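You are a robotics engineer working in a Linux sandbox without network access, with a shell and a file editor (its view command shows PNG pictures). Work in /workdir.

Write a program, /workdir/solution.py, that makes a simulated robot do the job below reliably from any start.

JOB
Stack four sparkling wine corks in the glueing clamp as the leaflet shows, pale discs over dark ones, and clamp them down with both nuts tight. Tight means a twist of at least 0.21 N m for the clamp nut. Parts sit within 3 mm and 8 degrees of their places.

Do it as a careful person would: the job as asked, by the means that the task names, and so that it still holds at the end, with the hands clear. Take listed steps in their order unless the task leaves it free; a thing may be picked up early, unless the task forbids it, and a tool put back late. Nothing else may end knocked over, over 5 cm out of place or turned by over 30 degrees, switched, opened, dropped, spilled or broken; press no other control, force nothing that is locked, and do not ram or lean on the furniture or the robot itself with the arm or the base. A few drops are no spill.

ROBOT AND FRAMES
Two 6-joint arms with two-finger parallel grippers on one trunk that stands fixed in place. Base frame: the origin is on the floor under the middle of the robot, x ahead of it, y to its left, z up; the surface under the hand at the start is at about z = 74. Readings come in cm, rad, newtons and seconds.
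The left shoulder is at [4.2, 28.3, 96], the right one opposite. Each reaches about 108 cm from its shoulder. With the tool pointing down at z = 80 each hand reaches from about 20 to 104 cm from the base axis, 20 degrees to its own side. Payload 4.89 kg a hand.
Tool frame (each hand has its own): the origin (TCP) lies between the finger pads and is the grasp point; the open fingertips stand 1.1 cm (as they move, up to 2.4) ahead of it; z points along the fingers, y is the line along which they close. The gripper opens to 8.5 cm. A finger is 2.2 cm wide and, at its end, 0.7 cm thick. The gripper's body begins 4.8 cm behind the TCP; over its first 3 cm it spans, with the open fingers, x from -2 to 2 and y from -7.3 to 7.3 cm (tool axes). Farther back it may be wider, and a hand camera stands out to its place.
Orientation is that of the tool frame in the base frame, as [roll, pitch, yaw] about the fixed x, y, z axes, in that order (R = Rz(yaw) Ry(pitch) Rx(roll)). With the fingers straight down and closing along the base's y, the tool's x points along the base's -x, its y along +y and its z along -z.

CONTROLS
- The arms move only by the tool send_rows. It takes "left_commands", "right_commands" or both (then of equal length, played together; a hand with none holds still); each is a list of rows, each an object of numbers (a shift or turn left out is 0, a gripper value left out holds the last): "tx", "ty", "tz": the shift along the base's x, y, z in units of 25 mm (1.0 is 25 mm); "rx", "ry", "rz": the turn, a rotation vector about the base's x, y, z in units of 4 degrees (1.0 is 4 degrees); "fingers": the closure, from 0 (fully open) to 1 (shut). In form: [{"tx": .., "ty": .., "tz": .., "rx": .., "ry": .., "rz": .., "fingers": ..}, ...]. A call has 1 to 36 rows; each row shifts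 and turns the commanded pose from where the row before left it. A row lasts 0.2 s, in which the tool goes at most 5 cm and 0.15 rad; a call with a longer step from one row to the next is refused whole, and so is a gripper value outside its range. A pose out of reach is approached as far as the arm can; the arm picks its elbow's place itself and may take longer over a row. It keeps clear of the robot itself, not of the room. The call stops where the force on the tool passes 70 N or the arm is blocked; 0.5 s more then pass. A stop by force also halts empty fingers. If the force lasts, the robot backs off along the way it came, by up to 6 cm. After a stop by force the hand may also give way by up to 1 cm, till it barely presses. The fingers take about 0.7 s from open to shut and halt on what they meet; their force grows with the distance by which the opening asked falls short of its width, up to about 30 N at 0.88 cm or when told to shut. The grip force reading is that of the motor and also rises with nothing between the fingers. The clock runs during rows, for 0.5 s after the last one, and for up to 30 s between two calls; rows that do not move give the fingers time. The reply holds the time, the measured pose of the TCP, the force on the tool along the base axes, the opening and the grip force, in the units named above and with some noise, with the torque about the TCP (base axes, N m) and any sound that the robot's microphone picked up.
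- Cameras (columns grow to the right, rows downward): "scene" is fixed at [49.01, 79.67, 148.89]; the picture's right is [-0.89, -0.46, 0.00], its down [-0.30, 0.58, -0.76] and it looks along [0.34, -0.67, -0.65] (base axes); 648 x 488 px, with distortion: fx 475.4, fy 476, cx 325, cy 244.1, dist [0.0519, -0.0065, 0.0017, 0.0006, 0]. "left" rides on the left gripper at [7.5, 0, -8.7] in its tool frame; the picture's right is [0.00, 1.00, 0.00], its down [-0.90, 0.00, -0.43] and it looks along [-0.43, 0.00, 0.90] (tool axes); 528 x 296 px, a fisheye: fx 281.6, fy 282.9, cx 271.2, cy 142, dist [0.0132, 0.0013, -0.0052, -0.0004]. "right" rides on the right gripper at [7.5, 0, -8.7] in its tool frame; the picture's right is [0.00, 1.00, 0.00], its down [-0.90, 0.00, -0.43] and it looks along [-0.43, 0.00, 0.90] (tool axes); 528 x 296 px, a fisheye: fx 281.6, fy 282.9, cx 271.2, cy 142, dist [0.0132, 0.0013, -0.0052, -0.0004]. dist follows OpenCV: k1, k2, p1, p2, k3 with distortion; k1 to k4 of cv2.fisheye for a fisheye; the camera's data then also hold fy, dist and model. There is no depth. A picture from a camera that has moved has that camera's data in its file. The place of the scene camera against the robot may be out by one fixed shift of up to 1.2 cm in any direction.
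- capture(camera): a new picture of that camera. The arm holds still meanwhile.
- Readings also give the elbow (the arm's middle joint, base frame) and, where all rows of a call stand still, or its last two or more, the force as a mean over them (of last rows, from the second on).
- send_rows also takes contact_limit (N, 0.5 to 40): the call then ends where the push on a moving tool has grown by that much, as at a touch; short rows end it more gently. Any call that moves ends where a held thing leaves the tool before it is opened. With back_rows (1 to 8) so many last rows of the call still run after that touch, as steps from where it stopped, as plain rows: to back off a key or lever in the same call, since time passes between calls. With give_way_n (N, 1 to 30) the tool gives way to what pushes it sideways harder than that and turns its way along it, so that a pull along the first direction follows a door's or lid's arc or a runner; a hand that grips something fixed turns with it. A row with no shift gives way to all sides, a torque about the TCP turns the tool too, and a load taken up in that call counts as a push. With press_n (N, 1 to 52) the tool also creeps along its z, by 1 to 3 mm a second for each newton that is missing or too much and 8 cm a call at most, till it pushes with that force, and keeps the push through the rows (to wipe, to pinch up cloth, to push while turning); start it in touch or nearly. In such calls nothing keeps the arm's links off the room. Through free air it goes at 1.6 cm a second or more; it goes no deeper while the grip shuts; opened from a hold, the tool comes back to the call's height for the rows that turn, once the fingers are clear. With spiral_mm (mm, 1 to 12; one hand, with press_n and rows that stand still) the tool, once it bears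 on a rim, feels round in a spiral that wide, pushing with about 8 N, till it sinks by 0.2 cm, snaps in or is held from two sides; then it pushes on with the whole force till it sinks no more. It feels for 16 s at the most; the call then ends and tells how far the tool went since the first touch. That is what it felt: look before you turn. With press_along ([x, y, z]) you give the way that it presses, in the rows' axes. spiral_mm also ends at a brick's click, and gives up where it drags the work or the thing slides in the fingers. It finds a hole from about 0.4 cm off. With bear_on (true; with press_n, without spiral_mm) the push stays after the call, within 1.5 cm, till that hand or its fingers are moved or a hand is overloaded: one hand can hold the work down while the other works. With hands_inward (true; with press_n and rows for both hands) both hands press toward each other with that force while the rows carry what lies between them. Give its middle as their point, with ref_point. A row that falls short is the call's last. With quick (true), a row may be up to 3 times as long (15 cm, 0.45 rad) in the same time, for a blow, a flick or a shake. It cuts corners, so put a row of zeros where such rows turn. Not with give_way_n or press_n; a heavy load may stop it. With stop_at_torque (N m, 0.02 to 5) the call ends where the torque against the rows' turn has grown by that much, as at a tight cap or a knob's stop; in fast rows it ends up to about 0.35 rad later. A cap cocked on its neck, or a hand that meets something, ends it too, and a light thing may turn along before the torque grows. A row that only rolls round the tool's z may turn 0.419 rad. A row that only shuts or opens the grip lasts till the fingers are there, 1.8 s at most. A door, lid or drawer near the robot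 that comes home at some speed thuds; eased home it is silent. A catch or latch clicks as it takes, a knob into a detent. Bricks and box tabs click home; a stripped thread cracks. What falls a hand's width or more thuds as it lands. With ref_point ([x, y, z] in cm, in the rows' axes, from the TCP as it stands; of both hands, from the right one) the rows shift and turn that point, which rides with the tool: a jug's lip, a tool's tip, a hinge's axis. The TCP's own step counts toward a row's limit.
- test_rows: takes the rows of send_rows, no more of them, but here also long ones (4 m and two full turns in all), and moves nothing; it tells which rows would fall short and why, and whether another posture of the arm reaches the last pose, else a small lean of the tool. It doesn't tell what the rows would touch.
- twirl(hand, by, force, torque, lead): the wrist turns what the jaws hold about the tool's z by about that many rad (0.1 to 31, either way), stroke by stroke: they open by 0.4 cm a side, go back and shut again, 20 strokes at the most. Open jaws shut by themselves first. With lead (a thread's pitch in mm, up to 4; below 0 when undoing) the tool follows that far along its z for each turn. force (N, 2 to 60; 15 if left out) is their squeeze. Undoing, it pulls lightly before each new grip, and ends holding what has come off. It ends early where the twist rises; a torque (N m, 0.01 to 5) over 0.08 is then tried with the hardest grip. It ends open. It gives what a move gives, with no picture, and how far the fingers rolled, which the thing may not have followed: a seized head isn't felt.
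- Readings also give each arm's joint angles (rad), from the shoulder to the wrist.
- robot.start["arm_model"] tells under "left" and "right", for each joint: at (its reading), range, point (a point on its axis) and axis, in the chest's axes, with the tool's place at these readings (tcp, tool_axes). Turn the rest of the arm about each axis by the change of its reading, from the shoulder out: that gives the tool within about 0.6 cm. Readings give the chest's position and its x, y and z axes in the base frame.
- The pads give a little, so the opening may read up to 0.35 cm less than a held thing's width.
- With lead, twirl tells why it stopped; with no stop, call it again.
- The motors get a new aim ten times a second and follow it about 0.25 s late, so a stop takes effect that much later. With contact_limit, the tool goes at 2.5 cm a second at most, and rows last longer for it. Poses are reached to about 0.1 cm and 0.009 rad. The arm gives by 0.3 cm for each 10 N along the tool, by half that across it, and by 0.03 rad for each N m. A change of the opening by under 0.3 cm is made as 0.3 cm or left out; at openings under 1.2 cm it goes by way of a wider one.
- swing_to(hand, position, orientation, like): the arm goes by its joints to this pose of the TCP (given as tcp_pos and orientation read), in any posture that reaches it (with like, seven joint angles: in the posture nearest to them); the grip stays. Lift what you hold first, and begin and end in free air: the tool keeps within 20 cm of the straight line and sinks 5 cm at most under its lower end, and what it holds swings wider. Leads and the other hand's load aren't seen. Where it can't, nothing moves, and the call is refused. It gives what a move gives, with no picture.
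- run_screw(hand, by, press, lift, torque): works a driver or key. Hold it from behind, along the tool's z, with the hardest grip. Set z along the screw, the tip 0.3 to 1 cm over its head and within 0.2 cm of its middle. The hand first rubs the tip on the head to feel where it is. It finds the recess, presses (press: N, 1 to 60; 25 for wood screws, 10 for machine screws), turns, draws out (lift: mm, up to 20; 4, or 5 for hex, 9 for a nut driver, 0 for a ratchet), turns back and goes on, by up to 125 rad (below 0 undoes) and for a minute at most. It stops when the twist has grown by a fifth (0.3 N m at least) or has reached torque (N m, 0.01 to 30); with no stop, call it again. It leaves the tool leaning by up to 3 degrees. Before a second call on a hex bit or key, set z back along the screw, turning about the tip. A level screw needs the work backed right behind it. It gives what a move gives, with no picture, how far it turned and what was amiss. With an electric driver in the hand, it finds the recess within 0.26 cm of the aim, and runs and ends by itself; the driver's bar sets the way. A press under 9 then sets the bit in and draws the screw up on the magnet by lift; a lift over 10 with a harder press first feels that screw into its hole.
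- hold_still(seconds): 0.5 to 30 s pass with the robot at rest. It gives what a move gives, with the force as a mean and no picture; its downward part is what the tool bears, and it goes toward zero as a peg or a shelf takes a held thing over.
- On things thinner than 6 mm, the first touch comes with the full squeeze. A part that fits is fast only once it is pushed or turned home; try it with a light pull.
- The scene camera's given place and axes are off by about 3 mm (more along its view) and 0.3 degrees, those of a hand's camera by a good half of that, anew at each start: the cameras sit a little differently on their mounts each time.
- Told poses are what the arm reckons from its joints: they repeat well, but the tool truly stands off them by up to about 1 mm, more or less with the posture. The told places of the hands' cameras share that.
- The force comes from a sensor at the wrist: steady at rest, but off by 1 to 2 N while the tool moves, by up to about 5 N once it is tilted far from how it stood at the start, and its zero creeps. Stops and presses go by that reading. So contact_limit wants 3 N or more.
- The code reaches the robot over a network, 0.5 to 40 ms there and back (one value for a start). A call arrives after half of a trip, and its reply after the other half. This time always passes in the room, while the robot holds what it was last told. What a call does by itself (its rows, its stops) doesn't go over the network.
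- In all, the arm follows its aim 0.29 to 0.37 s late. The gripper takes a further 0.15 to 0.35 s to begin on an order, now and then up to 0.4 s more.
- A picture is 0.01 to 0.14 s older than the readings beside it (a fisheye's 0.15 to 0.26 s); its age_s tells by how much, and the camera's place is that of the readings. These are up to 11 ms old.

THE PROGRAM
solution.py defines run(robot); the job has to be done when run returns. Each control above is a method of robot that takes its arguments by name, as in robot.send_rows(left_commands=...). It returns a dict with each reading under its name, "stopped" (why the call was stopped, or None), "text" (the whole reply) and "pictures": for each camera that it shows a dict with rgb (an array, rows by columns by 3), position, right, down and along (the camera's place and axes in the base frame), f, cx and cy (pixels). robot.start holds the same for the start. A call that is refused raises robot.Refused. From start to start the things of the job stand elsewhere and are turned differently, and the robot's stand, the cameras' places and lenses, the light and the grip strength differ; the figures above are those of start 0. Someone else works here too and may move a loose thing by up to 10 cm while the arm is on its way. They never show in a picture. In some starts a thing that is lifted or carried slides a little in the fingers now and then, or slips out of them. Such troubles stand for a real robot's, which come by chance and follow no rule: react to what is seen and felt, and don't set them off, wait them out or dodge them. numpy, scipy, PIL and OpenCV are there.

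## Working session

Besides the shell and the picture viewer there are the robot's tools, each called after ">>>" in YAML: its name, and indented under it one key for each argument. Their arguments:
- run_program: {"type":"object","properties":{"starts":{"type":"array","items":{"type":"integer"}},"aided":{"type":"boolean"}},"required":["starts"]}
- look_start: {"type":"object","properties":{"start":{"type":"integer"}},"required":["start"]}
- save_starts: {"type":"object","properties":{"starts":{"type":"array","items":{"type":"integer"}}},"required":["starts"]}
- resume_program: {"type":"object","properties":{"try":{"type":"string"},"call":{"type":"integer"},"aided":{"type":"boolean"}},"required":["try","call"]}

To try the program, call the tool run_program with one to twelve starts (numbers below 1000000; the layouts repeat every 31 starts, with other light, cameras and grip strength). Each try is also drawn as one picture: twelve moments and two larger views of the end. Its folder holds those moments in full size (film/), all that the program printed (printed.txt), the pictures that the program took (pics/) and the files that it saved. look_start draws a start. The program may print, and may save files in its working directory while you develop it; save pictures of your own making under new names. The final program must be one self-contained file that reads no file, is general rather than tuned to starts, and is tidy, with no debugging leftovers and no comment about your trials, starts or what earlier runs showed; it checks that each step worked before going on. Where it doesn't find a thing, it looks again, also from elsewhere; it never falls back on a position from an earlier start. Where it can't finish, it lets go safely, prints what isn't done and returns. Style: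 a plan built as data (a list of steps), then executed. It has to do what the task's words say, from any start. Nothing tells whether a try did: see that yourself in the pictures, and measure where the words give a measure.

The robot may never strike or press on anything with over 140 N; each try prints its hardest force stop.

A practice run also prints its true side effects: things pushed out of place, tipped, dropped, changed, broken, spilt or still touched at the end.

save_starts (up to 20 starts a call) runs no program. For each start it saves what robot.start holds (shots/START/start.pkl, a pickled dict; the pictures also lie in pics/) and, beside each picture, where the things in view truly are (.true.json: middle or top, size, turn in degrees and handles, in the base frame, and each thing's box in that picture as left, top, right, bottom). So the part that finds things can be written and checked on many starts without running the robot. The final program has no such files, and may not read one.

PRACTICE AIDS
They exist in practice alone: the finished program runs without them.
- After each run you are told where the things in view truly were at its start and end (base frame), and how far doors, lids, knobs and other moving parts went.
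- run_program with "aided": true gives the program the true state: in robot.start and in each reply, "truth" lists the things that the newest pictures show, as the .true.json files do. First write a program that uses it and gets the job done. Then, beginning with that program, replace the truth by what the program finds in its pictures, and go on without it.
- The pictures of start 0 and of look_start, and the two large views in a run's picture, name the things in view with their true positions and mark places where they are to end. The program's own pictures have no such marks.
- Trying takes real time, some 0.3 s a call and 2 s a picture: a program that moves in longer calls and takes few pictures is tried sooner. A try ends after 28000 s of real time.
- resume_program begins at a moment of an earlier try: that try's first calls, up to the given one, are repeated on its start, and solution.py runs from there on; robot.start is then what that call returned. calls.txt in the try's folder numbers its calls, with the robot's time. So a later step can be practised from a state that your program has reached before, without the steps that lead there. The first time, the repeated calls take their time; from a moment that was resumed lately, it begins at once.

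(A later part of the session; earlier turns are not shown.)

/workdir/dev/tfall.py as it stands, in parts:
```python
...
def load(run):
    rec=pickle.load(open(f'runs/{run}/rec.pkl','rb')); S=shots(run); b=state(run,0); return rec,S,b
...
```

>>> run_program:
  starts: [185,187,190,194,195,198,201,205,207,212,213,214]
  aided: false

```text
start 185: the program ran to its end; ended at 1242 s after 449 calls; force stops 0; side effects: none; picture: runs/044_start185/film.png
truly, at the start (base frame, cm): clamp base middle [84.9, 21.7, 79.5], turned 179.0 degrees; cork body middle [77.4, 39.9, 76.2], turned -96.0 degrees; dark cork disc middle [78.2, -13.6, 76.1], turned -90.0 degrees; pale cork disc middle [71.8, -13.6, 76.1], turned -90.0 degrees; press pad middle [69.1, -42.0, 75.2], turned -126.0 degrees; cork body middle [78.2, 47.1, 76.2], turned -96.0 degrees; dark cork disc middle [78.2, -19.2, 76.1], turned -90.0 degrees; pale cork disc middle [71.8, -19.2, 76.1], turned -90.0 degrees; press pad middle [81.5, -41.3, 75.2], turned 72.0 degrees; cork body middle [70.6, 40.7, 76.2], turned -96.0 degrees; dark cork disc middle [78.2, -24.8, 76.1], turned -90.0 degrees; pale cork disc middle [71.8, -24.8, 76.1], turned -90.0 degrees; press pad middle [66.7, -2.7, 75.2], turned 26.0 degrees; cork body middle [71.4, 47.8, 76.2], turned -96.0 degrees; dark cork disc middle [78.2, -30.4, 76.1], turned -90.0 degrees; pale cork disc middle [71.8, -30.4, 76.1], turned -90.0 degrees
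truly, at the end (base frame, cm): clamp base middle [79.6, 22.5, 79.5], turned 179.0 degrees; cork body middle [82.4, 22.4, 77.2], turned -97.0 degrees; dark cork disc middle [82.4, 22.4, 79.3], turned -91.0 degrees; pale cork disc middle [76.8, 22.5, 79.9], turned -91.0 degrees; press pad middle [76.9, 22.5, 81.4], turned -46.0 degrees; cork body middle [88.0, 22.4, 77.2], turned -97.0 degrees; dark cork disc middle [88.0, 22.4, 79.3], turned -49.0 degrees; pale cork disc middle [82.4, 22.4, 79.9], turned -91.0 degrees; press pad middle [82.5, 22.5, 81.3], turned 121.0 degrees; cork body middle [71.2, 22.6, 77.2], turned -97.0 degrees; dark cork disc middle [71.2, 22.6, 79.3], turned -94.0 degrees; pale cork disc middle [88.0, 22.4, 79.9], turned -53.0 degrees; press pad middle [88.0, 22.4, 81.3], turned 24.0 degrees; cork body middle [76.8, 22.5, 77.2], turned -97.0 degrees; dark cork disc middle [76.8, 22.5, 79.3], turned -83.0 degrees; pale cork disc middle [71.2, 22.5, 79.9], turned -82.0 degrees
Done: four corks are stacked and both nuts are tight.

start 187: the program ran to its end; ended at 1263 s after 471 calls; force stops 0; side effects: none; picture: runs/044_start187/film.png
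truly, at the start (base frame, cm): clamp base middle [77.4, 7.1, 79.5], turned -95.0 degrees; cork body middle [80.4, 31.5, 76.2], turned -104.0 degrees; dark cork disc middle [83.6, -13.8, 76.1], turned -66.0 degrees; pale cork disc middle [77.8, -16.3, 76.1], turned -66.0 degrees; press pad middle [89.6, 9.7, 75.2], turned -113.0 degrees; cork body middle [82.1, 38.5, 76.2], turned -104.0 degrees; dark cork disc middle [85.9, -18.9, 76.1], turned -66.0 degrees; pale cork disc middle [80.0, -21.5, 76.1], turned -66.0 degrees; press pad middle [64.9, -20.2, 75.2], turned -158.0 degrees; cork body middle [73.7, 33.1, 76.2], turned -104.0 degrees; dark cork disc middle [88.1, -24.1, 76.1], turned -66.0 degrees; pale cork disc middle [82.2, -26.6, 76.1], turned -66.0 degrees; press pad middle [86.4, -2.2, 75.2], turned 107.0 degrees; cork body middle [75.5, 40.1, 76.2], turned -104.0 degrees; dark cork disc middle [90.3, -29.2, 76.1], turned -66.0 degrees; pale cork disc middle [84.5, -31.7, 76.1], turned -66.0 degrees
truly, at the end (base frame, cm): clamp base middle [77.4, 7.1, 79.5], turned -95.0 degrees; cork body middle [76.7, -1.2, 77.2], turned -98.0 degrees; dark cork disc middle [78.2, 15.5, 79.3], turned -60.0 degrees; pale cork disc middle [77.7, 9.9, 79.9], turned -73.0 degrees; press pad middle [78.2, 15.5, 81.4], turned -118.0 degrees; cork body middle [77.7, 9.9, 77.2], turned -69.0 degrees; dark cork disc middle [77.7, 9.9, 79.3], turned -74.0 degrees; pale cork disc middle [77.2, 4.3, 79.8], turned -73.0 degrees; press pad middle [76.8, -1.2, 81.3], turned -163.0 degrees; cork body middle [78.2, 15.5, 77.2], turned -109.0 degrees; dark cork disc middle [77.2, 4.3, 79.3], turned -73.0 degrees; pale cork disc middle [76.7, -1.2, 79.8], turned -74.0 degrees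; press pad middle [77.2, 4.3, 81.3], turned 103.0 degrees; cork body middle [77.2, 4.3, 77.2], turned -97.0 degrees; dark cork disc middle [76.7, -1.2, 79.3], turned -74.0 degrees; pale cork disc middle [78.1, 15.5, 79.9], turned 39.0 degrees
put a body into cage 1: the fingers met something on their way down to the body
Done: four corks are stacked and both nuts are tight.

start 190: the program ran to its end; ended at 1250 s after 432 calls; force stops 0; side effects: none; picture: runs/044_start190/film.png
truly, at the start (base frame, cm): clamp base middle [81.8, 6.5, 79.5], turned -86.0 degrees; cork body middle [82.8, 41.7, 76.2], turned -102.0 degrees; dark cork disc middle [74.4, -14.9, 76.1], turned -77.0 degrees; pale cork disc middle [68.2, -16.3, 76.1], turned -77.0 degrees; press pad middle [86.1, -30.9, 75.2], turned 78.0 degrees; cork body middle [84.3, 48.7, 76.2], turned -102.0 degrees; dark cork disc middle [75.6, -20.4, 76.1], turned -77.0 degrees; pale cork disc middle [69.4, -21.8, 76.1], turned -77.0 degrees; press pad middle [98.8, -2.2, 75.2], turned 7.0 degrees; cork body middle [76.2, 43.0, 76.2], turned -102.0 degrees; dark cork disc middle [76.8, -25.9, 76.1], turned -77.0 degrees; pale cork disc middle [70.6, -27.2, 76.1], turned -77.0 degrees; press pad middle [94.6, 8.2, 75.2], turned 13.0 degrees; cork body middle [77.6, 50.1, 76.2], turned -102.0 degrees; dark cork disc middle [78.0, -31.3, 76.1], turned -77.0 degrees; pale cork disc middle [71.8, -32.7, 76.1], turned -77.0 degrees
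truly, at the end (base frame, cm): clamp base middle [81.8, 6.5, 79.5], turned -86.0 degrees; cork body middle [82.5, -1.8, 77.2], turned -97.0 degrees; dark cork disc middle [81.1, 14.9, 79.3], turned -68.0 degrees; pale cork disc middle [81.1, 14.9, 79.8], turned -69.0 degrees; press pad middle [82.5, -1.8, 81.4], turned 83.0 degrees; cork body middle [81.6, 9.3, 77.2], turned -97.0 degrees; dark cork disc middle [82.0, 3.7, 79.3], turned -68.0 degrees; pale cork disc middle [81.6, 9.3, 79.8], turned -69.0 degrees; press pad middle [81.6, 9.3, 81.3], turned 72.0 degrees; cork body middle [82.0, 3.7, 77.2], turned -96.0 degrees; dark cork disc middle [82.5, -1.9, 79.3], turned -69.0 degrees; pale cork disc middle [82.0, 3.7, 79.9], turned -69.0 degrees; press pad middle [81.1, 14.9, 81.3], turned -41.0 degrees; cork body middle [81.2, 14.9, 77.2], turned -100.0 degrees; dark cork disc middle [81.6, 9.3, 79.3], turned 23.0 degrees; pale cork disc middle [82.5, -1.9, 79.9], turned -71.0 degrees
Done: four corks are stacked and both nuts are tight.

start 194: the program ran to its end; ended at 1285 s after 434 calls; force stops 0; side effects: none; picture: runs/044_start194/film.png
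truly, at the start (base frame, cm): clamp base middle [82.3, 11.1, 79.5], turned -90.0 degrees; cork body middle [83.8, 45.1, 76.2], turned -66.0 degrees; dark cork disc middle [76.1, -11.4, 76.1], turned -83.0 degrees; pale cork disc middle [69.7, -12.1, 76.1], turned -83.0 degrees; press pad middle [92.5, 12.1, 75.2], turned -135.0 degrees; cork body middle [80.8, 51.6, 76.2], turned -66.0 degrees; dark cork disc middle [76.8, -16.9, 76.1], turned -83.0 degrees; pale cork disc middle [70.4, -17.7, 76.1], turned -83.0 degrees; press pad middle [69.2, 7.6, 75.2], turned 3.0 degrees; cork body middle [77.6, 42.3, 76.2], turned -66.0 degrees; dark cork disc middle [77.5, -22.5, 76.1], turned -83.0 degrees; pale cork disc middle [71.1, -23.3, 76.1], turned -83.0 degrees; press pad middle [73.6, -41.9, 75.2], turned 171.0 degrees; cork body middle [74.6, 48.8, 76.2], turned -66.0 degrees; dark cork disc middle [78.1, -28.0, 76.1], turned -83.0 degrees; pale cork disc middle [71.8, -28.8, 76.1], turned -83.0 degrees
truly, at the end (base frame, cm): clamp base middle [82.3, 11.1, 79.5], turned -90.0 degrees; cork body middle [82.3, 8.3, 77.2], turned -65.0 degrees; dark cork disc middle [82.2, 19.6, 79.3], turned -83.0 degrees; pale cork disc middle [82.2, 19.6, 79.9], turned -83.0 degrees; press pad middle [82.2, 19.5, 81.4], turned -154.0 degrees; cork body middle [82.2, 19.5, 77.2], turned -65.0 degrees; dark cork disc middle [82.3, 13.9, 79.3], turned -91.0 degrees; pale cork disc middle [82.3, 14.0, 79.9], turned -83.0 degrees; press pad middle [82.3, 13.9, 81.3], turned 3.0 degrees; cork body middle [82.4, 2.8, 77.2], turned -65.0 degrees; dark cork disc middle [82.3, 8.3, 79.3], turned -90.0 degrees; pale cork disc middle [82.3, 8.4, 79.8], turned -82.0 degrees; press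 pad middle [82.4, 8.4, 81.3], turned 1.0 degrees; cork body middle [82.2, 13.9, 77.2], turned -65.0 degrees; dark cork disc middle [82.4, 2.8, 79.3], turned -82.0 degrees; pale cork disc middle [82.4, 2.8, 79.8], turned -82.0 degrees
Done: four corks are stacked and both nuts are tight.

start 195: the program ran to its end; ended at 1034 s after 551 calls; force stops 0; side effects: glue bar on the floor; picture: runs/044_start195/film.png
truly, at the start (base frame, cm): clamp base middle [79.6, 7.2, 79.5], turned -177.0 degrees; cork body middle [86.1, 40.8, 76.2], turned -72.0 degrees; dark cork disc middle [81.6, -16.7, 76.1], turned -106.0 degrees; pale cork disc middle [75.5, -14.9, 76.1], turned -106.0 degrees; press pad middle [89.0, 16.3, 75.2], turned -66.0 degrees; cork body middle [83.8, 47.6, 76.2], turned -72.0 degrees; dark cork disc middle [80.0, -22.1, 76.1], turned -106.0 degrees; pale cork disc middle [73.9, -20.2, 76.1], turned -106.0 degrees; press pad middle [76.2, -2.9, 75.2], turned 175.0 degrees; cork body middle [79.6, 38.7, 76.2], turned -72.0 degrees; dark cork disc middle [78.4, -27.4, 76.1], turned -106.0 degrees; pale cork disc middle [72.3, -25.6, 76.1], turned -106.0 degrees; press pad middle [85.7, -43.8, 75.2], turned 175.0 degrees; cork body middle [77.4, 45.5, 76.2], turned -72.0 degrees; dark cork disc middle [76.9, -32.8, 76.1], turned -106.0 degrees; pale cork disc middle [70.7, -31.0, 76.1], turned -106.0 degrees
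truly, at the end (base frame, cm): 
lay the bar on the pads: the part slipped out of the fingers
lay the bar on the pads: the bar is out of reach
lay the bar on the pads: the bar is out of reach
lay the bar on the pads: the bar is out of reach
lay the bar on the pads: the bar is out of reach
lay the bar on the pads: the bar is out of reach
lay the bar on the pads: the bar is out of reach
lay the bar on the pads: the bar is out of reach
Not done: lay the bar on the pads; set a nut on stud 1; set a nut on stud 2; run nut 1 down; run nut 2 down; tighten both nuts; take the hands clear

start 198: the program ran to its end; ended at 1181 s after 417 calls; force stops 0; side effects: none; picture: runs/044_start198/film.png
truly, at the start (base frame, cm): clamp base middle [82.0, 8.4, 79.5], turned 98.0 degrees; cork body middle [88.3, 32.1, 76.2], turned -94.0 degrees; dark cork disc middle [80.3, -14.0, 76.1], turned -93.0 degrees; pale cork disc middle [73.9, -13.7, 76.1], turned -93.0 degrees; press pad middle [94.3, -5.5, 75.2], turned -178.0 degrees; cork body middle [88.8, 39.3, 76.2], turned -94.0 degrees; dark cork disc middle [80.0, -19.6, 76.1], turned -93.0 degrees; pale cork disc middle [73.7, -19.3, 76.1], turned -93.0 degrees; press pad middle [66.8, -39.1, 75.2], turned -72.0 degrees; cork body middle [81.5, 32.6, 76.2], turned -94.0 degrees; dark cork disc middle [79.8, -25.2, 76.1], turned -93.0 degrees; pale cork disc middle [73.4, -24.9, 76.1], turned -93.0 degrees; press pad middle [97.7, -35.5, 75.2], turned -114.0 degrees; cork body middle [82.0, 39.8, 76.2], turned -94.0 degrees; dark cork disc middle [79.5, -30.8, 76.1], turned -93.0 degrees; pale cork disc middle [73.1, -30.5, 76.1], turned -93.0 degrees
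truly, at the end (base frame, cm): clamp base middle [82.0, 8.4, 79.5], turned 98.0 degrees; cork body middle [83.1, 0.1, 77.2], turned -98.0 degrees; dark cork disc middle [80.9, 16.8, 79.3], turned -102.0 degrees; pale cork disc middle [80.9, 16.8, 79.9], turned -97.0 degrees; press pad middle [81.6, 11.2, 81.4], turned -140.0 degrees; cork body middle [81.6, 11.2, 77.2], turned -96.0 degrees; dark cork disc middle [82.3, 5.7, 79.3], turned -97.0 degrees; pale cork disc middle [81.6, 11.2, 79.9], turned -97.0 degrees; press pad middle [82.4, 5.7, 81.3], turned 125.0 degrees; cork body middle [82.3, 5.6, 77.2], turned -99.0 degrees; dark cork disc middle [83.1, 0.1, 79.3], turned -96.0 degrees; pale cork disc middle [82.4, 5.7, 79.9], turned -98.0 degrees; press pad middle [83.1, 0.1, 81.3], turned 24.0 degrees; cork body middle [80.9, 16.7, 77.2], turned -98.0 degrees; dark cork disc middle [81.6, 11.2, 79.3], turned 172.0 degrees; pale cork disc middle [83.1, 0.1, 79.8], turned -95.0 degrees
Done: four corks are stacked and both nuts are tight.

start 201: the program ran to its end; ended at 1260 s after 453 calls; force stops 0; side effects: none; picture: runs/044_start201/film.png
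truly, at the start (base frame, cm): clamp base middle [82.6, 11.4, 79.5], turned -91.0 degrees; cork body middle [78.1, 42.6, 76.2], turned -102.0 degrees; dark cork disc middle [81.2, -15.2, 76.1], turned -111.0 degrees; pale cork disc middle [75.3, -12.9, 76.1], turned -111.0 degrees; press pad middle [78.4, -38.5, 75.2], turned -33.0 degrees; cork body middle [79.7, 49.6, 76.2], turned -102.0 degrees; dark cork disc middle [79.2, -20.4, 76.1], turned -111.0 degrees; pale cork disc middle [73.3, -18.1, 76.1], turned -111.0 degrees; press pad middle [99.5, 19.5, 75.2], turned 170.0 degrees; cork body middle [71.5, 44.1, 76.2], turned -102.0 degrees; dark cork disc middle [77.2, -25.6, 76.1], turned -111.0 degrees; pale cork disc middle [71.3, -23.3, 76.1], turned -111.0 degrees; press pad middle [100.3, 3.6, 75.2], turned 0.0 degrees; cork body middle [73.0, 51.1, 76.2], turned -102.0 degrees; dark cork disc middle [75.2, -30.9, 76.1], turned -111.0 degrees; pale cork disc middle [69.3, -28.6, 76.1], turned -111.0 degrees
truly, at the end (base frame, cm): clamp base middle [82.6, 11.4, 79.5], turned -91.0 degrees; cork body middle [82.4, 2.9, 77.2], turned -104.0 degrees; dark cork disc middle [82.7, 19.7, 79.3], turned -163.0 degrees; pale cork disc middle [82.7, 19.8, 79.8], turned -110.0 degrees; press pad middle [82.6, 8.6, 81.4], turned 126.0 degrees; cork body middle [82.7, 14.1, 77.2], turned -102.0 degrees; dark cork disc middle [82.6, 14.2, 79.3], turned -128.0 degrees; pale cork disc middle [82.7, 14.1, 79.9], turned -110.0 degrees; press pad middle [82.7, 14.1, 81.3], turned 135.0 degrees; cork body middle [82.5, 8.5, 77.2], turned -104.0 degrees; dark cork disc middle [82.5, 3.0, 79.3], turned -110.0 degrees; pale cork disc middle [82.5, 8.5, 79.9], turned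 -110.0 degrees; press pad middle [82.7, 19.7, 81.3], turned 89.0 degrees; cork body middle [82.7, 19.7, 77.2], turned -104.0 degrees; dark cork disc middle [82.5, 8.5, 79.3], turned -12.0 degrees; pale cork disc middle [82.5, 3.0, 79.9], turned -111.0 degrees
put a pad into cage 1: the pad is not where it was
Done: four corks are stacked and both nuts are tight.

start 205: the program ran to its end; ended at 1383 s after 499 calls; force stops 0; side effects: none; picture: runs/044_start205/film.png
truly, at the start (base frame, cm): clamp base middle [92.3, 10.7, 79.5], turned -58.0 degrees; cork body middle [87.0, 42.4, 76.2], turned -71.0 degrees; dark cork disc middle [72.1, -14.3, 76.1], turned -75.0 degrees; pale cork disc middle [65.9, -15.9, 76.1], turned -75.0 degrees; press pad middle [77.4, 13.7, 75.2], turned 113.0 degrees; cork body middle [84.7, 49.3, 76.2], turned -71.0 degrees; dark cork disc middle [73.5, -19.7, 76.1], turned -75.0 degrees; pale cork disc middle [67.4, -21.3, 76.1], turned -75.0 degrees; press pad middle [91.8, -19.9, 75.2], turned -114.0 degrees; cork body middle [80.6, 40.3, 76.2], turned -71.0 degrees; dark cork disc middle [75.0, -25.1, 76.1], turned -75.0 degrees; pale cork disc middle [68.8, -26.8, 76.1], turned -75.0 degrees; press pad middle [96.7, -41.6, 75.2], turned -43.0 degrees; cork body middle [78.3, 47.1, 76.2], turned -71.0 degrees; dark cork disc middle [76.4, -30.5, 76.1], turned -75.0 degrees; pale cork disc middle [70.2, -32.2, 76.1], turned -75.0 degrees
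truly, at the end (base frame, cm): clamp base middle [85.2, 7.0, 79.5], turned -80.0 degrees; cork body middle [85.6, 4.2, 77.2], turned -71.0 degrees; dark cork disc middle [83.7, 15.2, 79.3], turned -78.0 degrees; pale cork disc middle [83.7, 15.3, 79.9], turned -78.0 degrees; press pad middle [83.7, 15.2, 81.4], turned 113.0 degrees; cork body middle [83.7, 15.2, 77.2], turned -71.0 degrees; dark cork disc middle [84.7, 9.7, 79.3], turned -79.0 degrees; pale cork disc middle [84.7, 9.7, 79.9], turned -78.0 degrees; press pad middle [86.7, -1.3, 81.3], turned -114.0 degrees; cork body middle [86.6, -1.3, 77.2], turned -72.0 degrees; dark cork disc middle [86.6, -1.3, 79.3], turned -78.0 degrees; pale cork disc middle [85.7, 4.2, 79.8], turned -82.0 degrees; press pad middle [84.7, 9.7, 81.3], turned 123.0 degrees; cork body middle [84.7, 9.7, 77.2], turned -71.0 degrees; dark cork disc middle [85.6, 4.2, 79.3], turned -167.0 degrees; pale cork disc middle [86.7, -1.3, 79.8], turned 173.0 degrees
Done: four corks are stacked and both nuts are tight.

start 207: the program ran to its end; ended at 1328 s after 472 calls; force stops 0; side effects: none; picture: runs/044_start207/film.png
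truly, at the start (base frame, cm): clamp base middle [92.0, 15.0, 79.5], turned -92.0 degrees; cork body middle [83.6, 42.9, 76.2], turned -90.0 degrees; dark cork disc middle [77.4, -17.5, 76.1], turned -87.0 degrees; pale cork disc middle [71.0, -17.8, 76.1], turned -87.0 degrees; press pad middle [87.1, -31.7, 75.2], turned 28.0 degrees; cork body middle [83.5, 50.1, 76.2], turned -90.0 degrees; dark cork disc middle [77.6, -23.1, 76.1], turned -87.0 degrees; pale cork disc middle [71.2, -23.3, 76.1], turned -87.0 degrees; press pad middle [100.8, -4.0, 75.2], turned -30.0 degrees; cork body middle [76.8, 42.9, 76.2], turned -90.0 degrees; dark cork disc middle [77.9, -28.6, 76.1], turned -87.0 degrees; pale cork disc middle [71.5, -28.9, 76.1], turned -87.0 degrees; press pad middle [85.5, -4.9, 75.2], turned -74.0 degrees; cork body middle [76.7, 50.1, 76.2], turned -90.0 degrees; dark cork disc middle [78.1, -34.2, 76.1], turned -87.0 degrees; pale cork disc middle [71.8, -34.5, 76.1], turned -87.0 degrees
truly, at the end (base frame, cm): clamp base middle [87.9, 9.2, 79.5], turned -103.0 degrees; cork body middle [87.3, 6.4, 77.2], turned -92.0 degrees; dark cork disc middle [89.8, 17.4, 79.2], turned -120.0 degrees; pale cork disc middle [89.8, 17.4, 79.8], turned -87.0 degrees; press pad middle [86.1, 0.9, 81.4], turned 128.0 degrees; cork body middle [89.8, 17.4, 77.2], turned -91.0 degrees; dark cork disc middle [88.5, 11.9, 79.3], turned -121.0 degrees; pale cork disc middle [88.5, 11.9, 79.8], turned -102.0 degrees; press pad middle [88.5, 11.8, 81.3], turned 7.0 degrees; cork body middle [86.1, 1.0, 77.2], turned -93.0 degrees; dark cork disc middle [86.1, 0.9, 79.3], turned -31.0 degrees; pale cork disc middle [86.1, 0.9, 79.9], turned -29.0 degrees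; press pad middle [87.3, 6.5, 81.3], turned -136.0 degrees; cork body middle [88.6, 11.9, 77.2], turned -92.0 degrees; dark cork disc middle [87.3, 6.4, 79.3], turned 22.0 degrees; pale cork disc middle [87.3, 6.4, 79.9], turned 23.0 degrees
Done: four corks are stacked and both nuts are tight.

start 212: the program ran to its end; ended at 1175 s after 410 calls; force stops 0; side effects: none; picture: runs/044_start212/film.png
truly, at the start (base frame, cm): clamp base middle [84.4, 12.0, 79.5], turned -90.0 degrees; cork body middle [89.3, 43.4, 76.2], turned -85.0 degrees; dark cork disc middle [76.2, -13.2, 76.1], turned -74.0 degrees; pale cork disc middle [70.0, -14.9, 76.1], turned -74.0 degrees; press pad middle [78.3, -41.3, 75.2], turned -30.0 degrees; cork body middle [88.7, 50.5, 76.2], turned -85.0 degrees; dark cork disc middle [77.7, -18.6, 76.1], turned -74.0 degrees; pale cork disc middle [71.5, -20.3, 76.1], turned -74.0 degrees; press pad middle [71.6, 7.4, 75.2], turned 45.0 degrees; cork body middle [82.5, 42.8, 76.2], turned -85.0 degrees; dark cork disc middle [79.2, -24.0, 76.1], turned -74.0 degrees; pale cork disc middle [73.0, -25.7, 76.1], turned -74.0 degrees; press pad middle [66.7, -3.9, 75.2], turned 90.0 degrees; cork body middle [81.9, 50.0, 76.2], turned -85.0 degrees; dark cork disc middle [80.7, -29.4, 76.1], turned -74.0 degrees; pale cork disc middle [74.5, -31.1, 76.1], turned -74.0 degrees
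truly, at the end (base frame, cm): clamp base middle [84.4, 12.0, 79.5], turned -90.0 degrees; cork body middle [84.4, 9.2, 77.2], turned -85.0 degrees; dark cork disc middle [84.3, 20.4, 79.3], turned -72.0 degrees; pale cork disc middle [84.3, 20.4, 79.8], turned -72.0 degrees; press pad middle [84.4, 9.2, 81.4], turned 170.0 degrees; cork body middle [84.4, 20.4, 77.2], turned -84.0 degrees; dark cork disc middle [84.4, 14.8, 79.3], turned -111.0 degrees; pale cork disc middle [84.4, 14.8, 79.9], turned -72.0 degrees; press pad middle [84.3, 20.4, 81.3], turned 45.0 degrees; cork body middle [84.5, 3.6, 77.2], turned -86.0 degrees; dark cork disc middle [84.4, 3.6, 79.3], turned -74.0 degrees; pale cork disc middle [84.4, 9.2, 79.9], turned -74.0 degrees; press pad middle [84.4, 14.8, 81.3], turned 91.0 degrees; cork body middle [84.4, 14.8, 77.2], turned -85.0 degrees; dark cork disc middle [84.4, 9.2, 79.3], turned -155.0 degrees; pale cork disc middle [84.5, 3.6, 79.9], turned -163.0 degrees
Done: four corks are stacked and both nuts are tight.

start 213: the program ran to its end; ended at 1372 s after 473 calls; force stops 0; side effects: none; picture: runs/044_start213/film.png
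truly, at the start (base frame, cm): clamp base middle [90.9, 5.6, 79.5], turned -85.0 degrees; cork body middle [75.5, 37.9, 76.2], turned -97.0 degrees; dark cork disc middle [78.3, -14.1, 76.1], turned -89.0 degrees; pale cork disc middle [71.9, -14.2, 76.1], turned -89.0 degrees; press pad middle [78.8, 1.8, 75.2], turned 105.0 degrees; cork body middle [76.5, 45.0, 76.2], turned -97.0 degrees; dark cork disc middle [78.4, -19.7, 76.1], turned -89.0 degrees; pale cork disc middle [72.0, -19.8, 76.1], turned -89.0 degrees; press pad middle [94.4, -36.2, 75.2], turned 30.0 degrees; cork body middle [68.8, 38.7, 76.2], turned -97.0 degrees; dark cork disc middle [78.5, -25.3, 76.1], turned -89.0 degrees; pale cork disc middle [72.1, -25.4, 76.1], turned -89.0 degrees; press pad middle [64.5, -9.7, 75.2], turned 148.0 degrees; cork body middle [69.7, 45.9, 76.2], turned -97.0 degrees; dark cork disc middle [78.6, -30.9, 76.1], turned -89.0 degrees; pale cork disc middle [72.2, -31.0, 76.1], turned -89.0 degrees
truly, at the end (base frame, cm): clamp base middle [88.4, 4.7, 79.5], turned -91.0 degrees; cork body middle [88.3, -3.6, 77.2], turned -97.0 degrees; dark cork disc middle [88.4, 13.1, 79.3], turned -90.0 degrees; pale cork disc middle [88.5, 13.1, 79.9], turned -90.0 degrees; press pad middle [88.5, 13.2, 81.4], turned 105.0 degrees; cork body middle [88.4, 7.5, 77.2], turned -99.0 degrees; dark cork disc middle [88.4, 7.5, 79.3], turned -100.0 degrees; pale cork disc middle [88.4, 7.5, 79.8], turned -91.0 degrees; press pad middle [88.3, -3.6, 81.3], turned 178.0 degrees; cork body middle [88.3, 1.9, 77.2], turned -98.0 degrees; dark cork disc middle [88.3, -3.7, 79.3], turned -86.0 degrees; pale cork disc middle [88.3, 2.0, 79.8], turned -127.0 degrees; press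 pad middle [88.4, 7.6, 81.3], turned 147.0 degrees; cork body middle [88.5, 13.1, 77.2], turned -98.0 degrees; dark cork disc middle [88.3, 1.9, 79.3], turned 12.0 degrees; pale cork disc middle [88.3, -3.6, 79.8], turned 21.0 degrees
Done: four corks are stacked and both nuts are tight.

start 214: the program ran to its end; ended at 1202 s after 440 calls; force stops 0; side effects: none; picture: runs/044_start214/film.png
truly, at the start (base frame, cm): clamp base middle [84.6, 19.4, 79.5], turned -179.0 degrees; cork body middle [79.8, 41.1, 76.2], turned -102.0 degrees; dark cork disc middle [87.6, -13.7, 76.1], turned -94.0 degrees; pale cork disc middle [81.2, -13.3, 76.1], turned -94.0 degrees; press pad middle [97.5, -35.4, 75.2], turned 130.0 degrees; cork body middle [81.3, 48.2, 76.2], turned -102.0 degrees; dark cork disc middle [87.2, -19.3, 76.1], turned -94.0 degrees; pale cork disc middle [80.8, -18.8, 76.1], turned -94.0 degrees; press pad middle [76.6, 3.3, 75.2], turned 169.0 degrees; cork body middle [73.1, 42.6, 76.2], turned -102.0 degrees; dark cork disc middle [86.8, -24.9, 76.1], turned -94.0 degrees; pale cork disc middle [80.4, -24.4, 76.1], turned -94.0 degrees; press pad middle [63.5, -22.5, 75.2], turned -58.0 degrees; cork body middle [74.7, 49.6, 76.2], turned -102.0 degrees; dark cork disc middle [86.4, -30.5, 76.1], turned -94.0 degrees; pale cork disc middle [80.0, -30.0, 76.1], turned -94.0 degrees
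truly, at the end (base frame, cm): clamp base middle [79.5, 20.5, 79.5], turned 174.0 degrees; cork body middle [82.3, 20.2, 77.2], turned -98.0 degrees; dark cork disc middle [82.3, 20.2, 79.3], turned -70.0 degrees; pale cork disc middle [82.3, 20.2, 79.9], turned -92.0 degrees; press pad middle [76.8, 20.8, 81.4], turned 163.0 degrees; cork body middle [87.9, 19.5, 77.2], turned -97.0 degrees; dark cork disc middle [87.9, 19.5, 79.3], turned -60.0 degrees; pale cork disc middle [87.9, 19.5, 79.9], turned -92.0 degrees; press pad middle [82.3, 20.2, 81.4], turned 173.0 degrees; cork body middle [71.2, 21.4, 77.2], turned -98.0 degrees; dark cork disc middle [71.2, 21.4, 79.3], turned -92.0 degrees; pale cork disc middle [71.2, 21.4, 79.9], turned -92.0 degrees; press pad middle [71.2, 21.4, 81.4], turned -53.0 degrees; cork body middle [76.8, 20.8, 77.2], turned -97.0 degrees; dark cork disc middle [76.8, 20.8, 79.3], turned -93.0 degrees; pale cork disc middle [76.8, 20.8, 79.9], turned -92.0 degrees
Done: four corks are stacked and both nuts are tight.
```

```bash
cd /workdir; cmp solution.py tmp/final_b.py && echo same; ls runs/044_start195 runs/044_start195/film; head -3 runs/044_start195/calls.txt | cut -c1-300; grep -n -i "left the tool\|slip\|thud" runs/044_start195/calls.txt | cut -c1-300; ls runs/044_start195/pics | wc -l
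```

```text
same
runs/044_start195:
calls.txt
film
film.png
pics
printed.txt
solution.py

runs/044_start195/film:
00_0s.png
01_44s.png
02_86s.png
03_136s.png
04_173s.png
05_248s.png
06_331s.png
07_460s.png
08_571s.png
09_788s.png
10_925s.png
11_1034s.png
1 3.1 s send_rows
2 6.2 s send_rows
3 8.8 s send_rows
284
```

View /workdir/runs/044_start195/film.png

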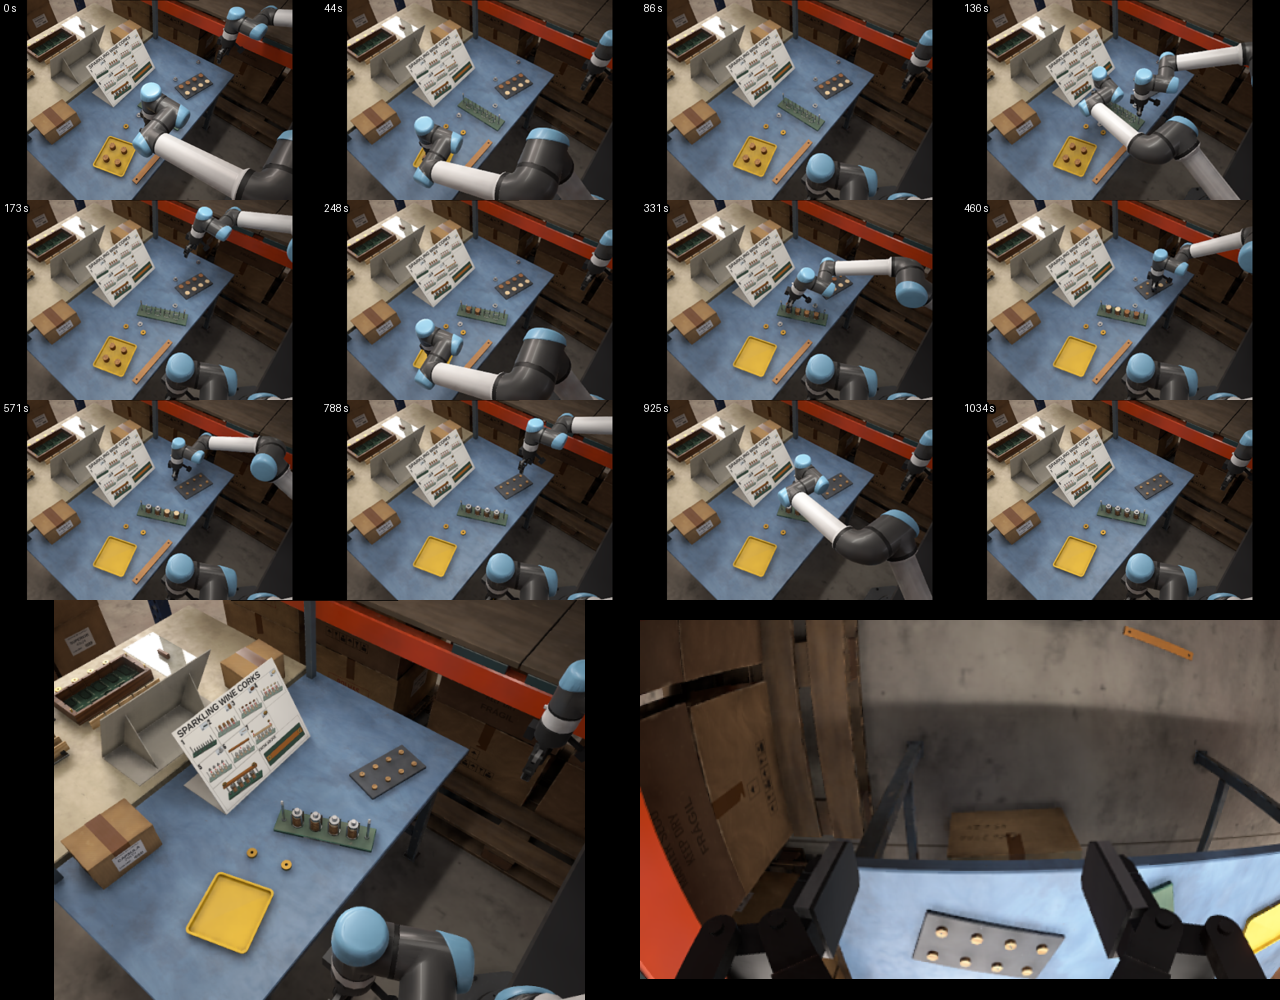

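```bash
cd /workdir && ls runs/044_start195/pics | sed -n '120,170p' | tr '\n' ' '; echo; awk '$2>640 && $2<790' runs/044_start195/calls.txt | tr '\n' ';'; echo; python3 - <<'EOF'
import json,glob,numpy as np
for f in sorted(glob.glob('/workdir/runs/044_start195/pics/*.json'))[60:76]:
    j=json.load(open(f)); print(f.split('/')[-1],np.round(j['position'],1),np.round(j['along'],2))
EOF
```

```text
274_left.png 280_left.json 280_left.png 285_left.json 285_left.png 293_right.json 293_right.png 299_right.json 299_right.png 305_left.json 305_left.png 314_right.json 314_right.png 319_right.json 319_right.png 325_left.json 325_left.png 333_left.json 333_left.png 335_left.json 335_left.png 337_left.json 337_left.png 339_left.json 339_left.png 348_left.json 348_left.png 350_left.json 350_left.png 353_left.json 353_left.png 355_left.json 355_left.png 358_right.json 358_right.png 360_right.json 360_right.png 362_right.json 362_right.png 365_left.json 365_left.png 367_left.json 367_left.png 374_left.json 374_left.png 385_left.json 385_left.png 387_left.json 387_left.png 389_left.json 389_left.png 
290 642.1 s send_rows;291 642.1 s capture;292 645.8 s send_rows;293 645.8 s capture;294 648.5 s send_rows;295 648.5 s capture;296 652.2 s send_rows;297 652.2 s capture;298 655.8 s send_rows;299 657.2 s send_rows;300 658.7 s send_rows;301 659.8 s send_rows;302 661.3 s send_rows;303 662.1 s send_rows;304 663.4 s send_rows;305 666.9 s send_rows;306 666.9 s capture;307 669.0 s send_rows;308 669.0 s capture;309 671.3 s send_rows;310 671.3 s capture;311 673.2 s send_rows;312 673.2 s capture;313 676.9 s send_rows;314 680.4 s send_rows;315 680.4 s capture;316 682.5 s send_rows;317 682.5 s capture;318 684.4 s send_rows;319 684.4 s capture;320 689.1 s send_rows;321 692.8 s send_rows;322 692.8 s capture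;323 696.5 s send_rows;324 696.5 s capture;325 698.6 s send_rows;326 700.1 s send_rows;327 701.3 s send_rows;328 702.2 s send_rows;329 703.5 s send_rows;330 704.8 s send_rows;331 704.8 s capture;332 707.7 s send_rows;333 708.9 s send_rows;334 710.4 s send_rows;335 711.2 s send_rows;336 712.5 s send_rows;337 713.5 s send_rows;338 714.4 s send_rows;339 715.6 s send_rows;340 718.7 s send_rows;341 718.7 s capture;342 720.8 s send_rows;343 720.8 s capture;344 723.1 s send_rows;345 723.1 s capture;346 725.0 s send_rows;347 725.0 s capture;348 728.7 s send_rows;349 732.2 s send_rows;350 732.2 s capture;351 734.3 s send_rows;352 734.3 s capture;353 736.2 s send_rows;354 736.2 s capture;355 741.0 s send_rows;356 744.7 s send_rows;357 744.7 s capture;358 748.5 s send_rows;359 748.5 s capture;360 750.8 s send_rows;361 752.0 s send_rows;362 753.5 s send_rows;363 754.4 s send_rows;364 755.6 s send_rows;365 756.9 s send_rows;366 756.9 s capture;367 759.8 s send_rows;368 761.1 s send_rows;369 762.5 s send_rows;370 763.4 s send_rows;371 764.6 s send_rows;372 765.7 s send_rows;373 766.5 s send_rows;374 767.8 s send_rows;375 770.9 s send_rows;376 770.9 s capture;377 773.0 s send_rows;378 773.0 s capture;379 775.3 s send_rows;380 775.3 s capture;381 777.2 s send_rows;382 777.2 s capture;383 780.9 s send_rows;384 784.4 s send_rows;385 784.4 s capture;386 786.5 s send_rows;387 786.5 s capture;388 788.4 s send_rows;389 788.4 s capture;
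280_left.json [73.5  5.4 94.7] [ 0.39  0.18 -0.9 ]
285_left.json [73.1 10.4 97.5] [ 0.42 -0.11 -0.9 ]
293_right.json [ 81.8 -23.1  92.3] [ 0.4   0.15 -0.9 ]
299_right.json [68.5  3.  94.9] [ 0.39  0.18 -0.9 ]
305_left.json [68.1  8.5 97.6] [ 0.41 -0.12 -0.9 ]
314_right.json [ 81.6 -32.3  86.8] [ 0.3  -0.81 -0.51]
319_right.json [59.1 -1.2 89.3] [ 0.78  0.36 -0.51]
325_left.json [63.2  6.6 97.5] [ 0.4  -0.15 -0.9 ]
333_left.json [73.4 17.3 97.6] [ 0.17 -0.39 -0.9 ]
335_left.json [71.   4.3 97.7] [ 0.39  0.18 -0.9 ]
337_left.json [53.3 33.  97.8] [ 0.43 -0.01 -0.9 ]
339_left.json [63.8 25.3 91.3] [ 0.01  0.43 -0.9 ]
348_left.json [ 62.5  46.  105.8] [ 0.43 -0.   -0.9 ]
350_left.json [ 76.   37.  104.3] [ 0.58  0.   -0.82]
353_left.json [ 74.   15.1 104.3] [ 0.58 -0.   -0.81]
355_left.json [ 62.4   6.  105.8] [ 0.43  0.   -0.9 ]
```

```bash
cd /workdir && grep -n -B3 -A1 "left the tool" runs/0[234]*/log.txt | grep -v "^--" | grep "left the tool" | cut -c1-215
```

```text
runs/020_start2/log.txt:115:  #96 t216.1 l work_in<install<perform<perform_ 3r press_n=8.0 press_along=[0.0, 0.0, -1.0] spiral_mm=3.5 [89.25, 23.07, 84.31] y-100.8 l-0.1 F[0.3, 0.7, 0.2] w0.0 STOP stopped in row 3 (
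runs/020_start26/log.txt:522:  #404 t807.5 r move<take<fetch<install 4r  [92.71, -21.69, 83.51] y-89.8 l-9.8 F[-0.6, -0.2, -0.5] w0.0 STOP stopped in row 4 (right hand): the held thing left the tool;
runs/025_start10/log.txt:315:  #234 t520.4 r move<take<fetch<install 4r  [95.32, -11.04, 83.56] y20.0 l10.3 F[0.3, 0.7, 0.0] w0.0 STOP stopped in row 4 (right hand): the held thing left the tool;
runs/025_start11/log.txt:277:  #203 t448.6 r move<travel<go<hover 26r  [72.84, -19.9, 90.21] y-6.5 l-20.2 F[-0.8, -0.1, 0.1] w0.0 STOP stopped in row 11 (right hand): the held thing left the tool
runs/025_start5/log.txt:351:  #262 t559.4 l move<take<fetch<install 4r  [67.07, 13.9, 82.51] y83.2 l0.2 F[-0.9, -0.3, 0.0] w0.0 STOP stopped in row 4 (left hand): the held thing left the tool; 
runs/027_start46/log.txt:274:  #201 t437.1 r move<take<fetch<install 4r  [93.99, -23.08, 83.35] y89.8 l0.1 F[-0.3, 0.5, -0.2] g28.5 w0.0 STOP stopped in row 4 (right hand): the held thing left the tool;
runs/027_start55/log.txt:73:  #60 t133.3 l slide<bring_within_reach<perform<perform_ 17r  [90.54, 20.5, 80.8] y-19.2 l0.7 F[0.2, 1.5, -0.5] g22.0 w0.76 STOP stopped in row 11 (right hand): the held thing left the to
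runs/027_start55/log.txt:74:  #60 t133.3 r slide<bring_within_reach<perform<perform_ 17r  [90.54, -5.06, 80.99] y1.3 l22.1 F[0.0, -0.2, -0.6] g17.9 w0.0 STOP stopped in row 11 (right hand): the held thing left the t
runs/029_start33/log.txt:110:  #91 t216.8 l slide<bring_within_reach<perform<perform_ 20r  [90.87, 22.91, 80.73] y-43.8 l-0.2 F[0.7, 0.4, 0.2] g36.8 w0.76 STOP stopped in row 19 (right hand): the held thing left the
runs/029_start33/log.txt:111:  #91 t216.8 r slide<bring_within_reach<perform<perform_ 20r  [85.26, -2.94, 81.03] y-4.9 l30.0 F[1.1, 0.4, 0.6] g29.7 w0.0 STOP stopped in row 19 (right hand): the held thing left the t
runs/029_start37/log.txt:379:  #301 t577.9 l lift<let_go<recover<perform 4r  [82.13, -0.72, 85.5] y84.8 l0.2 F[0.4, 0.4, 0.3] g1.6 w0.77 STOP stopped in row 3 (left hand): the held thing left the tool; 
runs/029_start55/log.txt:74:  #60 t134.9 l slide<bring_within_reach<perform<perform_ 18r  [90.42, 20.57, 80.77] y-19.5 l0.3 F[1.0, 1.6, -1.5] g22.0 w0.76 STOP stopped in row 12 (right hand): the held thing left the 
runs/029_start55/log.txt:75:  #60 t134.9 r slide<bring_within_reach<perform<perform_ 18r  [90.31, -5.05, 81.13] y0.7 l22.1 F[-1.0, 0.2, -1.2] g17.7 w0.0 STOP stopped in row 12 (right hand): the held thing left the t
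runs/029_start55/log.txt:121:  #99 t219.6 l slide<bring_within_reach<perform<perform_ 12r  [88.53, 19.99, 80.68] y-15.4 l0.3 F[0.8, 2.0, -0.5] g21.7 w0.76 STOP stopped in row 11 (right hand): the held thing left the
runs/029_start55/log.txt:122:  #99 t219.6 r slide<bring_within_reach<perform<perform_ 12r  [87.18, -5.85, 81.07] y4.8 l22.3 F[0.1, -0.6, -1.1] g17.9 w0.0 STOP stopped in row 11 (right hand): the held thing left the 
runs/029_start57/log.txt:388:  #317 t607.8 l lift<let_go<recover<perform 4r  [84.62, 3.8, 86.4] y91.0 l-0.2 F[-1.0, 0.0, 0.9] g22.2 w0.0 STOP stopped in row 3 (left hand): the held thing left the tool; 
runs/029_start57/log.txt:606:  #498 t937.7 l lift<let_go<recover<perform 4r  [84.36, 3.72, 87.31] y90.2 l-0.2 F[-1.4, -0.6, 1.4] g25.3 w0.0 STOP stopped in row 3 (left hand): the held thing left the tool; 
runs/030_start64/log.txt:546:  #427 t955.9 r move<take<take_<shift 4r  [88.61, -23.48, 82.66] y-123.6 l14.8 F[-1.0, 1.0, -0.3] g18.7 w0.0 STOP stopped in row 4 (right hand): the held thing left the tool;
runs/030_start66/log.txt:763:  #608 t1348.4 l grip<gauge<clear_off<sits 1r  [81.92, 4.08, 83.79] y94.9 l-0.4 F[0.6, -1.2, -0.7] g0.0 w2.84 STOP stopped in row 1 (left hand): the held thing left the tool; 
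runs/030_start66/log.txt:890:  #717 t1620.6 l grip<gauge<clear_off<sits 1r  [81.92, 4.07, 83.75] y95.1 l-0.0 F[0.1, -0.6, -0.5] g1.4 w2.73 STOP stopped in row 1 (left hand): the held thing left the tool; 
runs/030_start67/log.txt:762:  #597 t1256.4 l move<take<take_<fetch 4r  [99.91, 16.87, 82.76] y0.2 l19.8 F[0.8, 0.0, 0.2] g17.5 w0.0 STOP stopped in row 4 (left hand): the held thing left the tool; 
runs/030_start72/log.txt:63:  #51 t118.3 l slide<bring_within_reach<perform<perform_ 12r  [78.01, 19.23, 80.56] y-32.8 l-0.4 F[-1.1, -0.8, -0.2] g20.9 w0.76 STOP stopped in row 12 (right hand): the held thing left t
runs/030_start72/log.txt:64:  #51 t118.3 r slide<bring_within_reach<perform<perform_ 12r  [85.61, -4.95, 81.03] y12.8 l21.9 F[0.1, 1.1, -0.3] g15.1 w0.0 STOP stopped in row 12 (right hand): the held thing left the t
runs/030_start72/log.txt:637:  #498 t1073.3 l move<take<take_<fetch 4r  [64.85, 13.16, 82.57] y-96.9 l0.0 F[0.1, -0.5, 0.0] g11.9 w0.0 STOP stopped in row 4 (left hand): the held thing left the tool; 
runs/030_start72/log.txt:691:  #542 t1146.1 l move<take<take_<fetch 4r  [65.01, 13.17, 82.53] y-98.4 l-0.2 F[0.5, -0.7, -0.1] g13.2 w0.0 STOP stopped in row 4 (left hand): the held thing left the tool; 
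runs/032_start65/log.txt:318:  #240 t560.2 r move<take<take_<fetch 4r  [94.91, -10.68, 83.63] y20.0 l10.0 F[0.2, 0.2, -0.2] g17.2 w0.0 STOP stopped in row 4 (right hand): the held thing left the tool;
runs/032_start66/log.txt:529:  #404 t859.6 l move<take<take_<fetch 4r  [68.05, 12.05, 82.47] y79.1 l-0.0 F[0.0, -1.7, -0.7] g15.3 w0.0 STOP stopped in row 4 (left hand): the held thing left the tool; 
runs/033_start24/log.txt:112:  #99 t214.4 l move<take 4r  [96.41, 31.1, 82.59] y-0.1 l-0.1 F[-0.9, -0.4, -0.2] g25.0 w0.0 STOP stopped in row 4 (left hand): the held thing left the tool; 
runs/034_start105/log.txt:270:  #213 t475.6 r move<travel<go<hover 24r  [66.89, -20.0, 84.7] y9.5 l-20.3 F[0.6, 0.1, 1.1] g17.2 w0.0 STOP stopped in row 10 (right hand): the held thing left the tool
runs/042_start1046/log.txt:53:  #42 t93.9 r move<take<shift<bring_within_reach 4r  [66.4, 14.16, 82.54] y-83.1 l0.0 F[-0.3, 0.4, -0.8] g23.6 w0.0 STOP stopped in row 4 (right hand): the held thing left the tool;
runs/042_start1046/log.txt:276:  #221 t460.6 l move<travel<go<hover 18r  [80.37, -3.75, 86.38] y-31.7 l19.9 F[-1.0, -0.4, 0.0] g24.4 w0.0 STOP stopped in row 9 (left hand): the held thing left the tool; 
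runs/042_start1071/log.txt:392:  #311 t666.5 l move<take<fetch<install 4r  [65.19, 12.25, 82.77] y-83.9 l9.6 F[-1.0, 0.2, -0.6] g12.5 w0.0 STOP stopped in row 4 (left hand): the held thing left the tool; 
runs/043_start140/log.txt:65:  #52 t122.6 l slide<bring_within_reach<perform<perform_ 19r  [91.79, 20.11, 80.68] y-13.1 l11.7 F[0.6, -0.1, -0.5] g26.8 w0.77 STOP stopped in row 12 (right hand): the held thing left t
runs/043_start140/log.txt:66:  #52 t122.6 r slide<bring_within_reach<perform<perform_ 19r  [91.71, -6.27, 80.96] y5.5 l30.1 F[-0.8, -0.3, 0.2] g19.5 w0.0 STOP stopped in row 12 (right hand): the held thing left the 
```

```bash
cd /workdir && awk '$2>585 && $2<642' runs/044_start195/calls.txt | tr '\n' ';'; echo; cat runs/044_start195/pics/339_left.json | head -c 900; echo; python3 - <<'EOF'
import cv2,numpy as np
ims=[cv2.imread(f'/workdir/runs/044_start195/pics/{n}_left.png') for n in (337,339,348,355)]
cv2.imwrite('/workdir/tmp/v.png',np.vstack([np.hstack(ims[:2]),np.hstack(ims[2:])]))
EOF
```

```text
264 587.7 s send_rows;265 587.7 s capture;266 589.0 s send_rows;267 594.3 s send_rows;268 595.6 s send_rows;269 596.5 s send_rows;270 597.7 s send_rows;271 601.7 s send_rows;272 606.0 s send_rows;273 606.0 s capture;274 609.7 s send_rows;275 611.2 s send_rows;276 612.6 s send_rows;277 616.7 s send_rows;278 616.8 s capture;279 618.6 s send_rows;280 620.1 s send_rows;281 621.4 s send_rows;282 625.9 s send_rows;283 629.8 s send_rows;284 629.8 s capture;285 631.1 s send_rows;286 636.2 s send_rows;287 637.4 s send_rows;288 638.3 s send_rows;289 639.6 s send_rows;
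{"position": [63.76, 25.27, 91.26], "right": [-0.9998, 0.0178, -0.0067], "down": [0.0132, 0.9016, 0.4323], "along": [0.0137, 0.4321, -0.9017], "f": 281.6, "cx": 271.2, "cy": 142.0, "fy": 282.9, "dist": [0.0132, 0.0013, -0.0052, -0.0004], "model": "fisheye", "age_s": 0.191}
```

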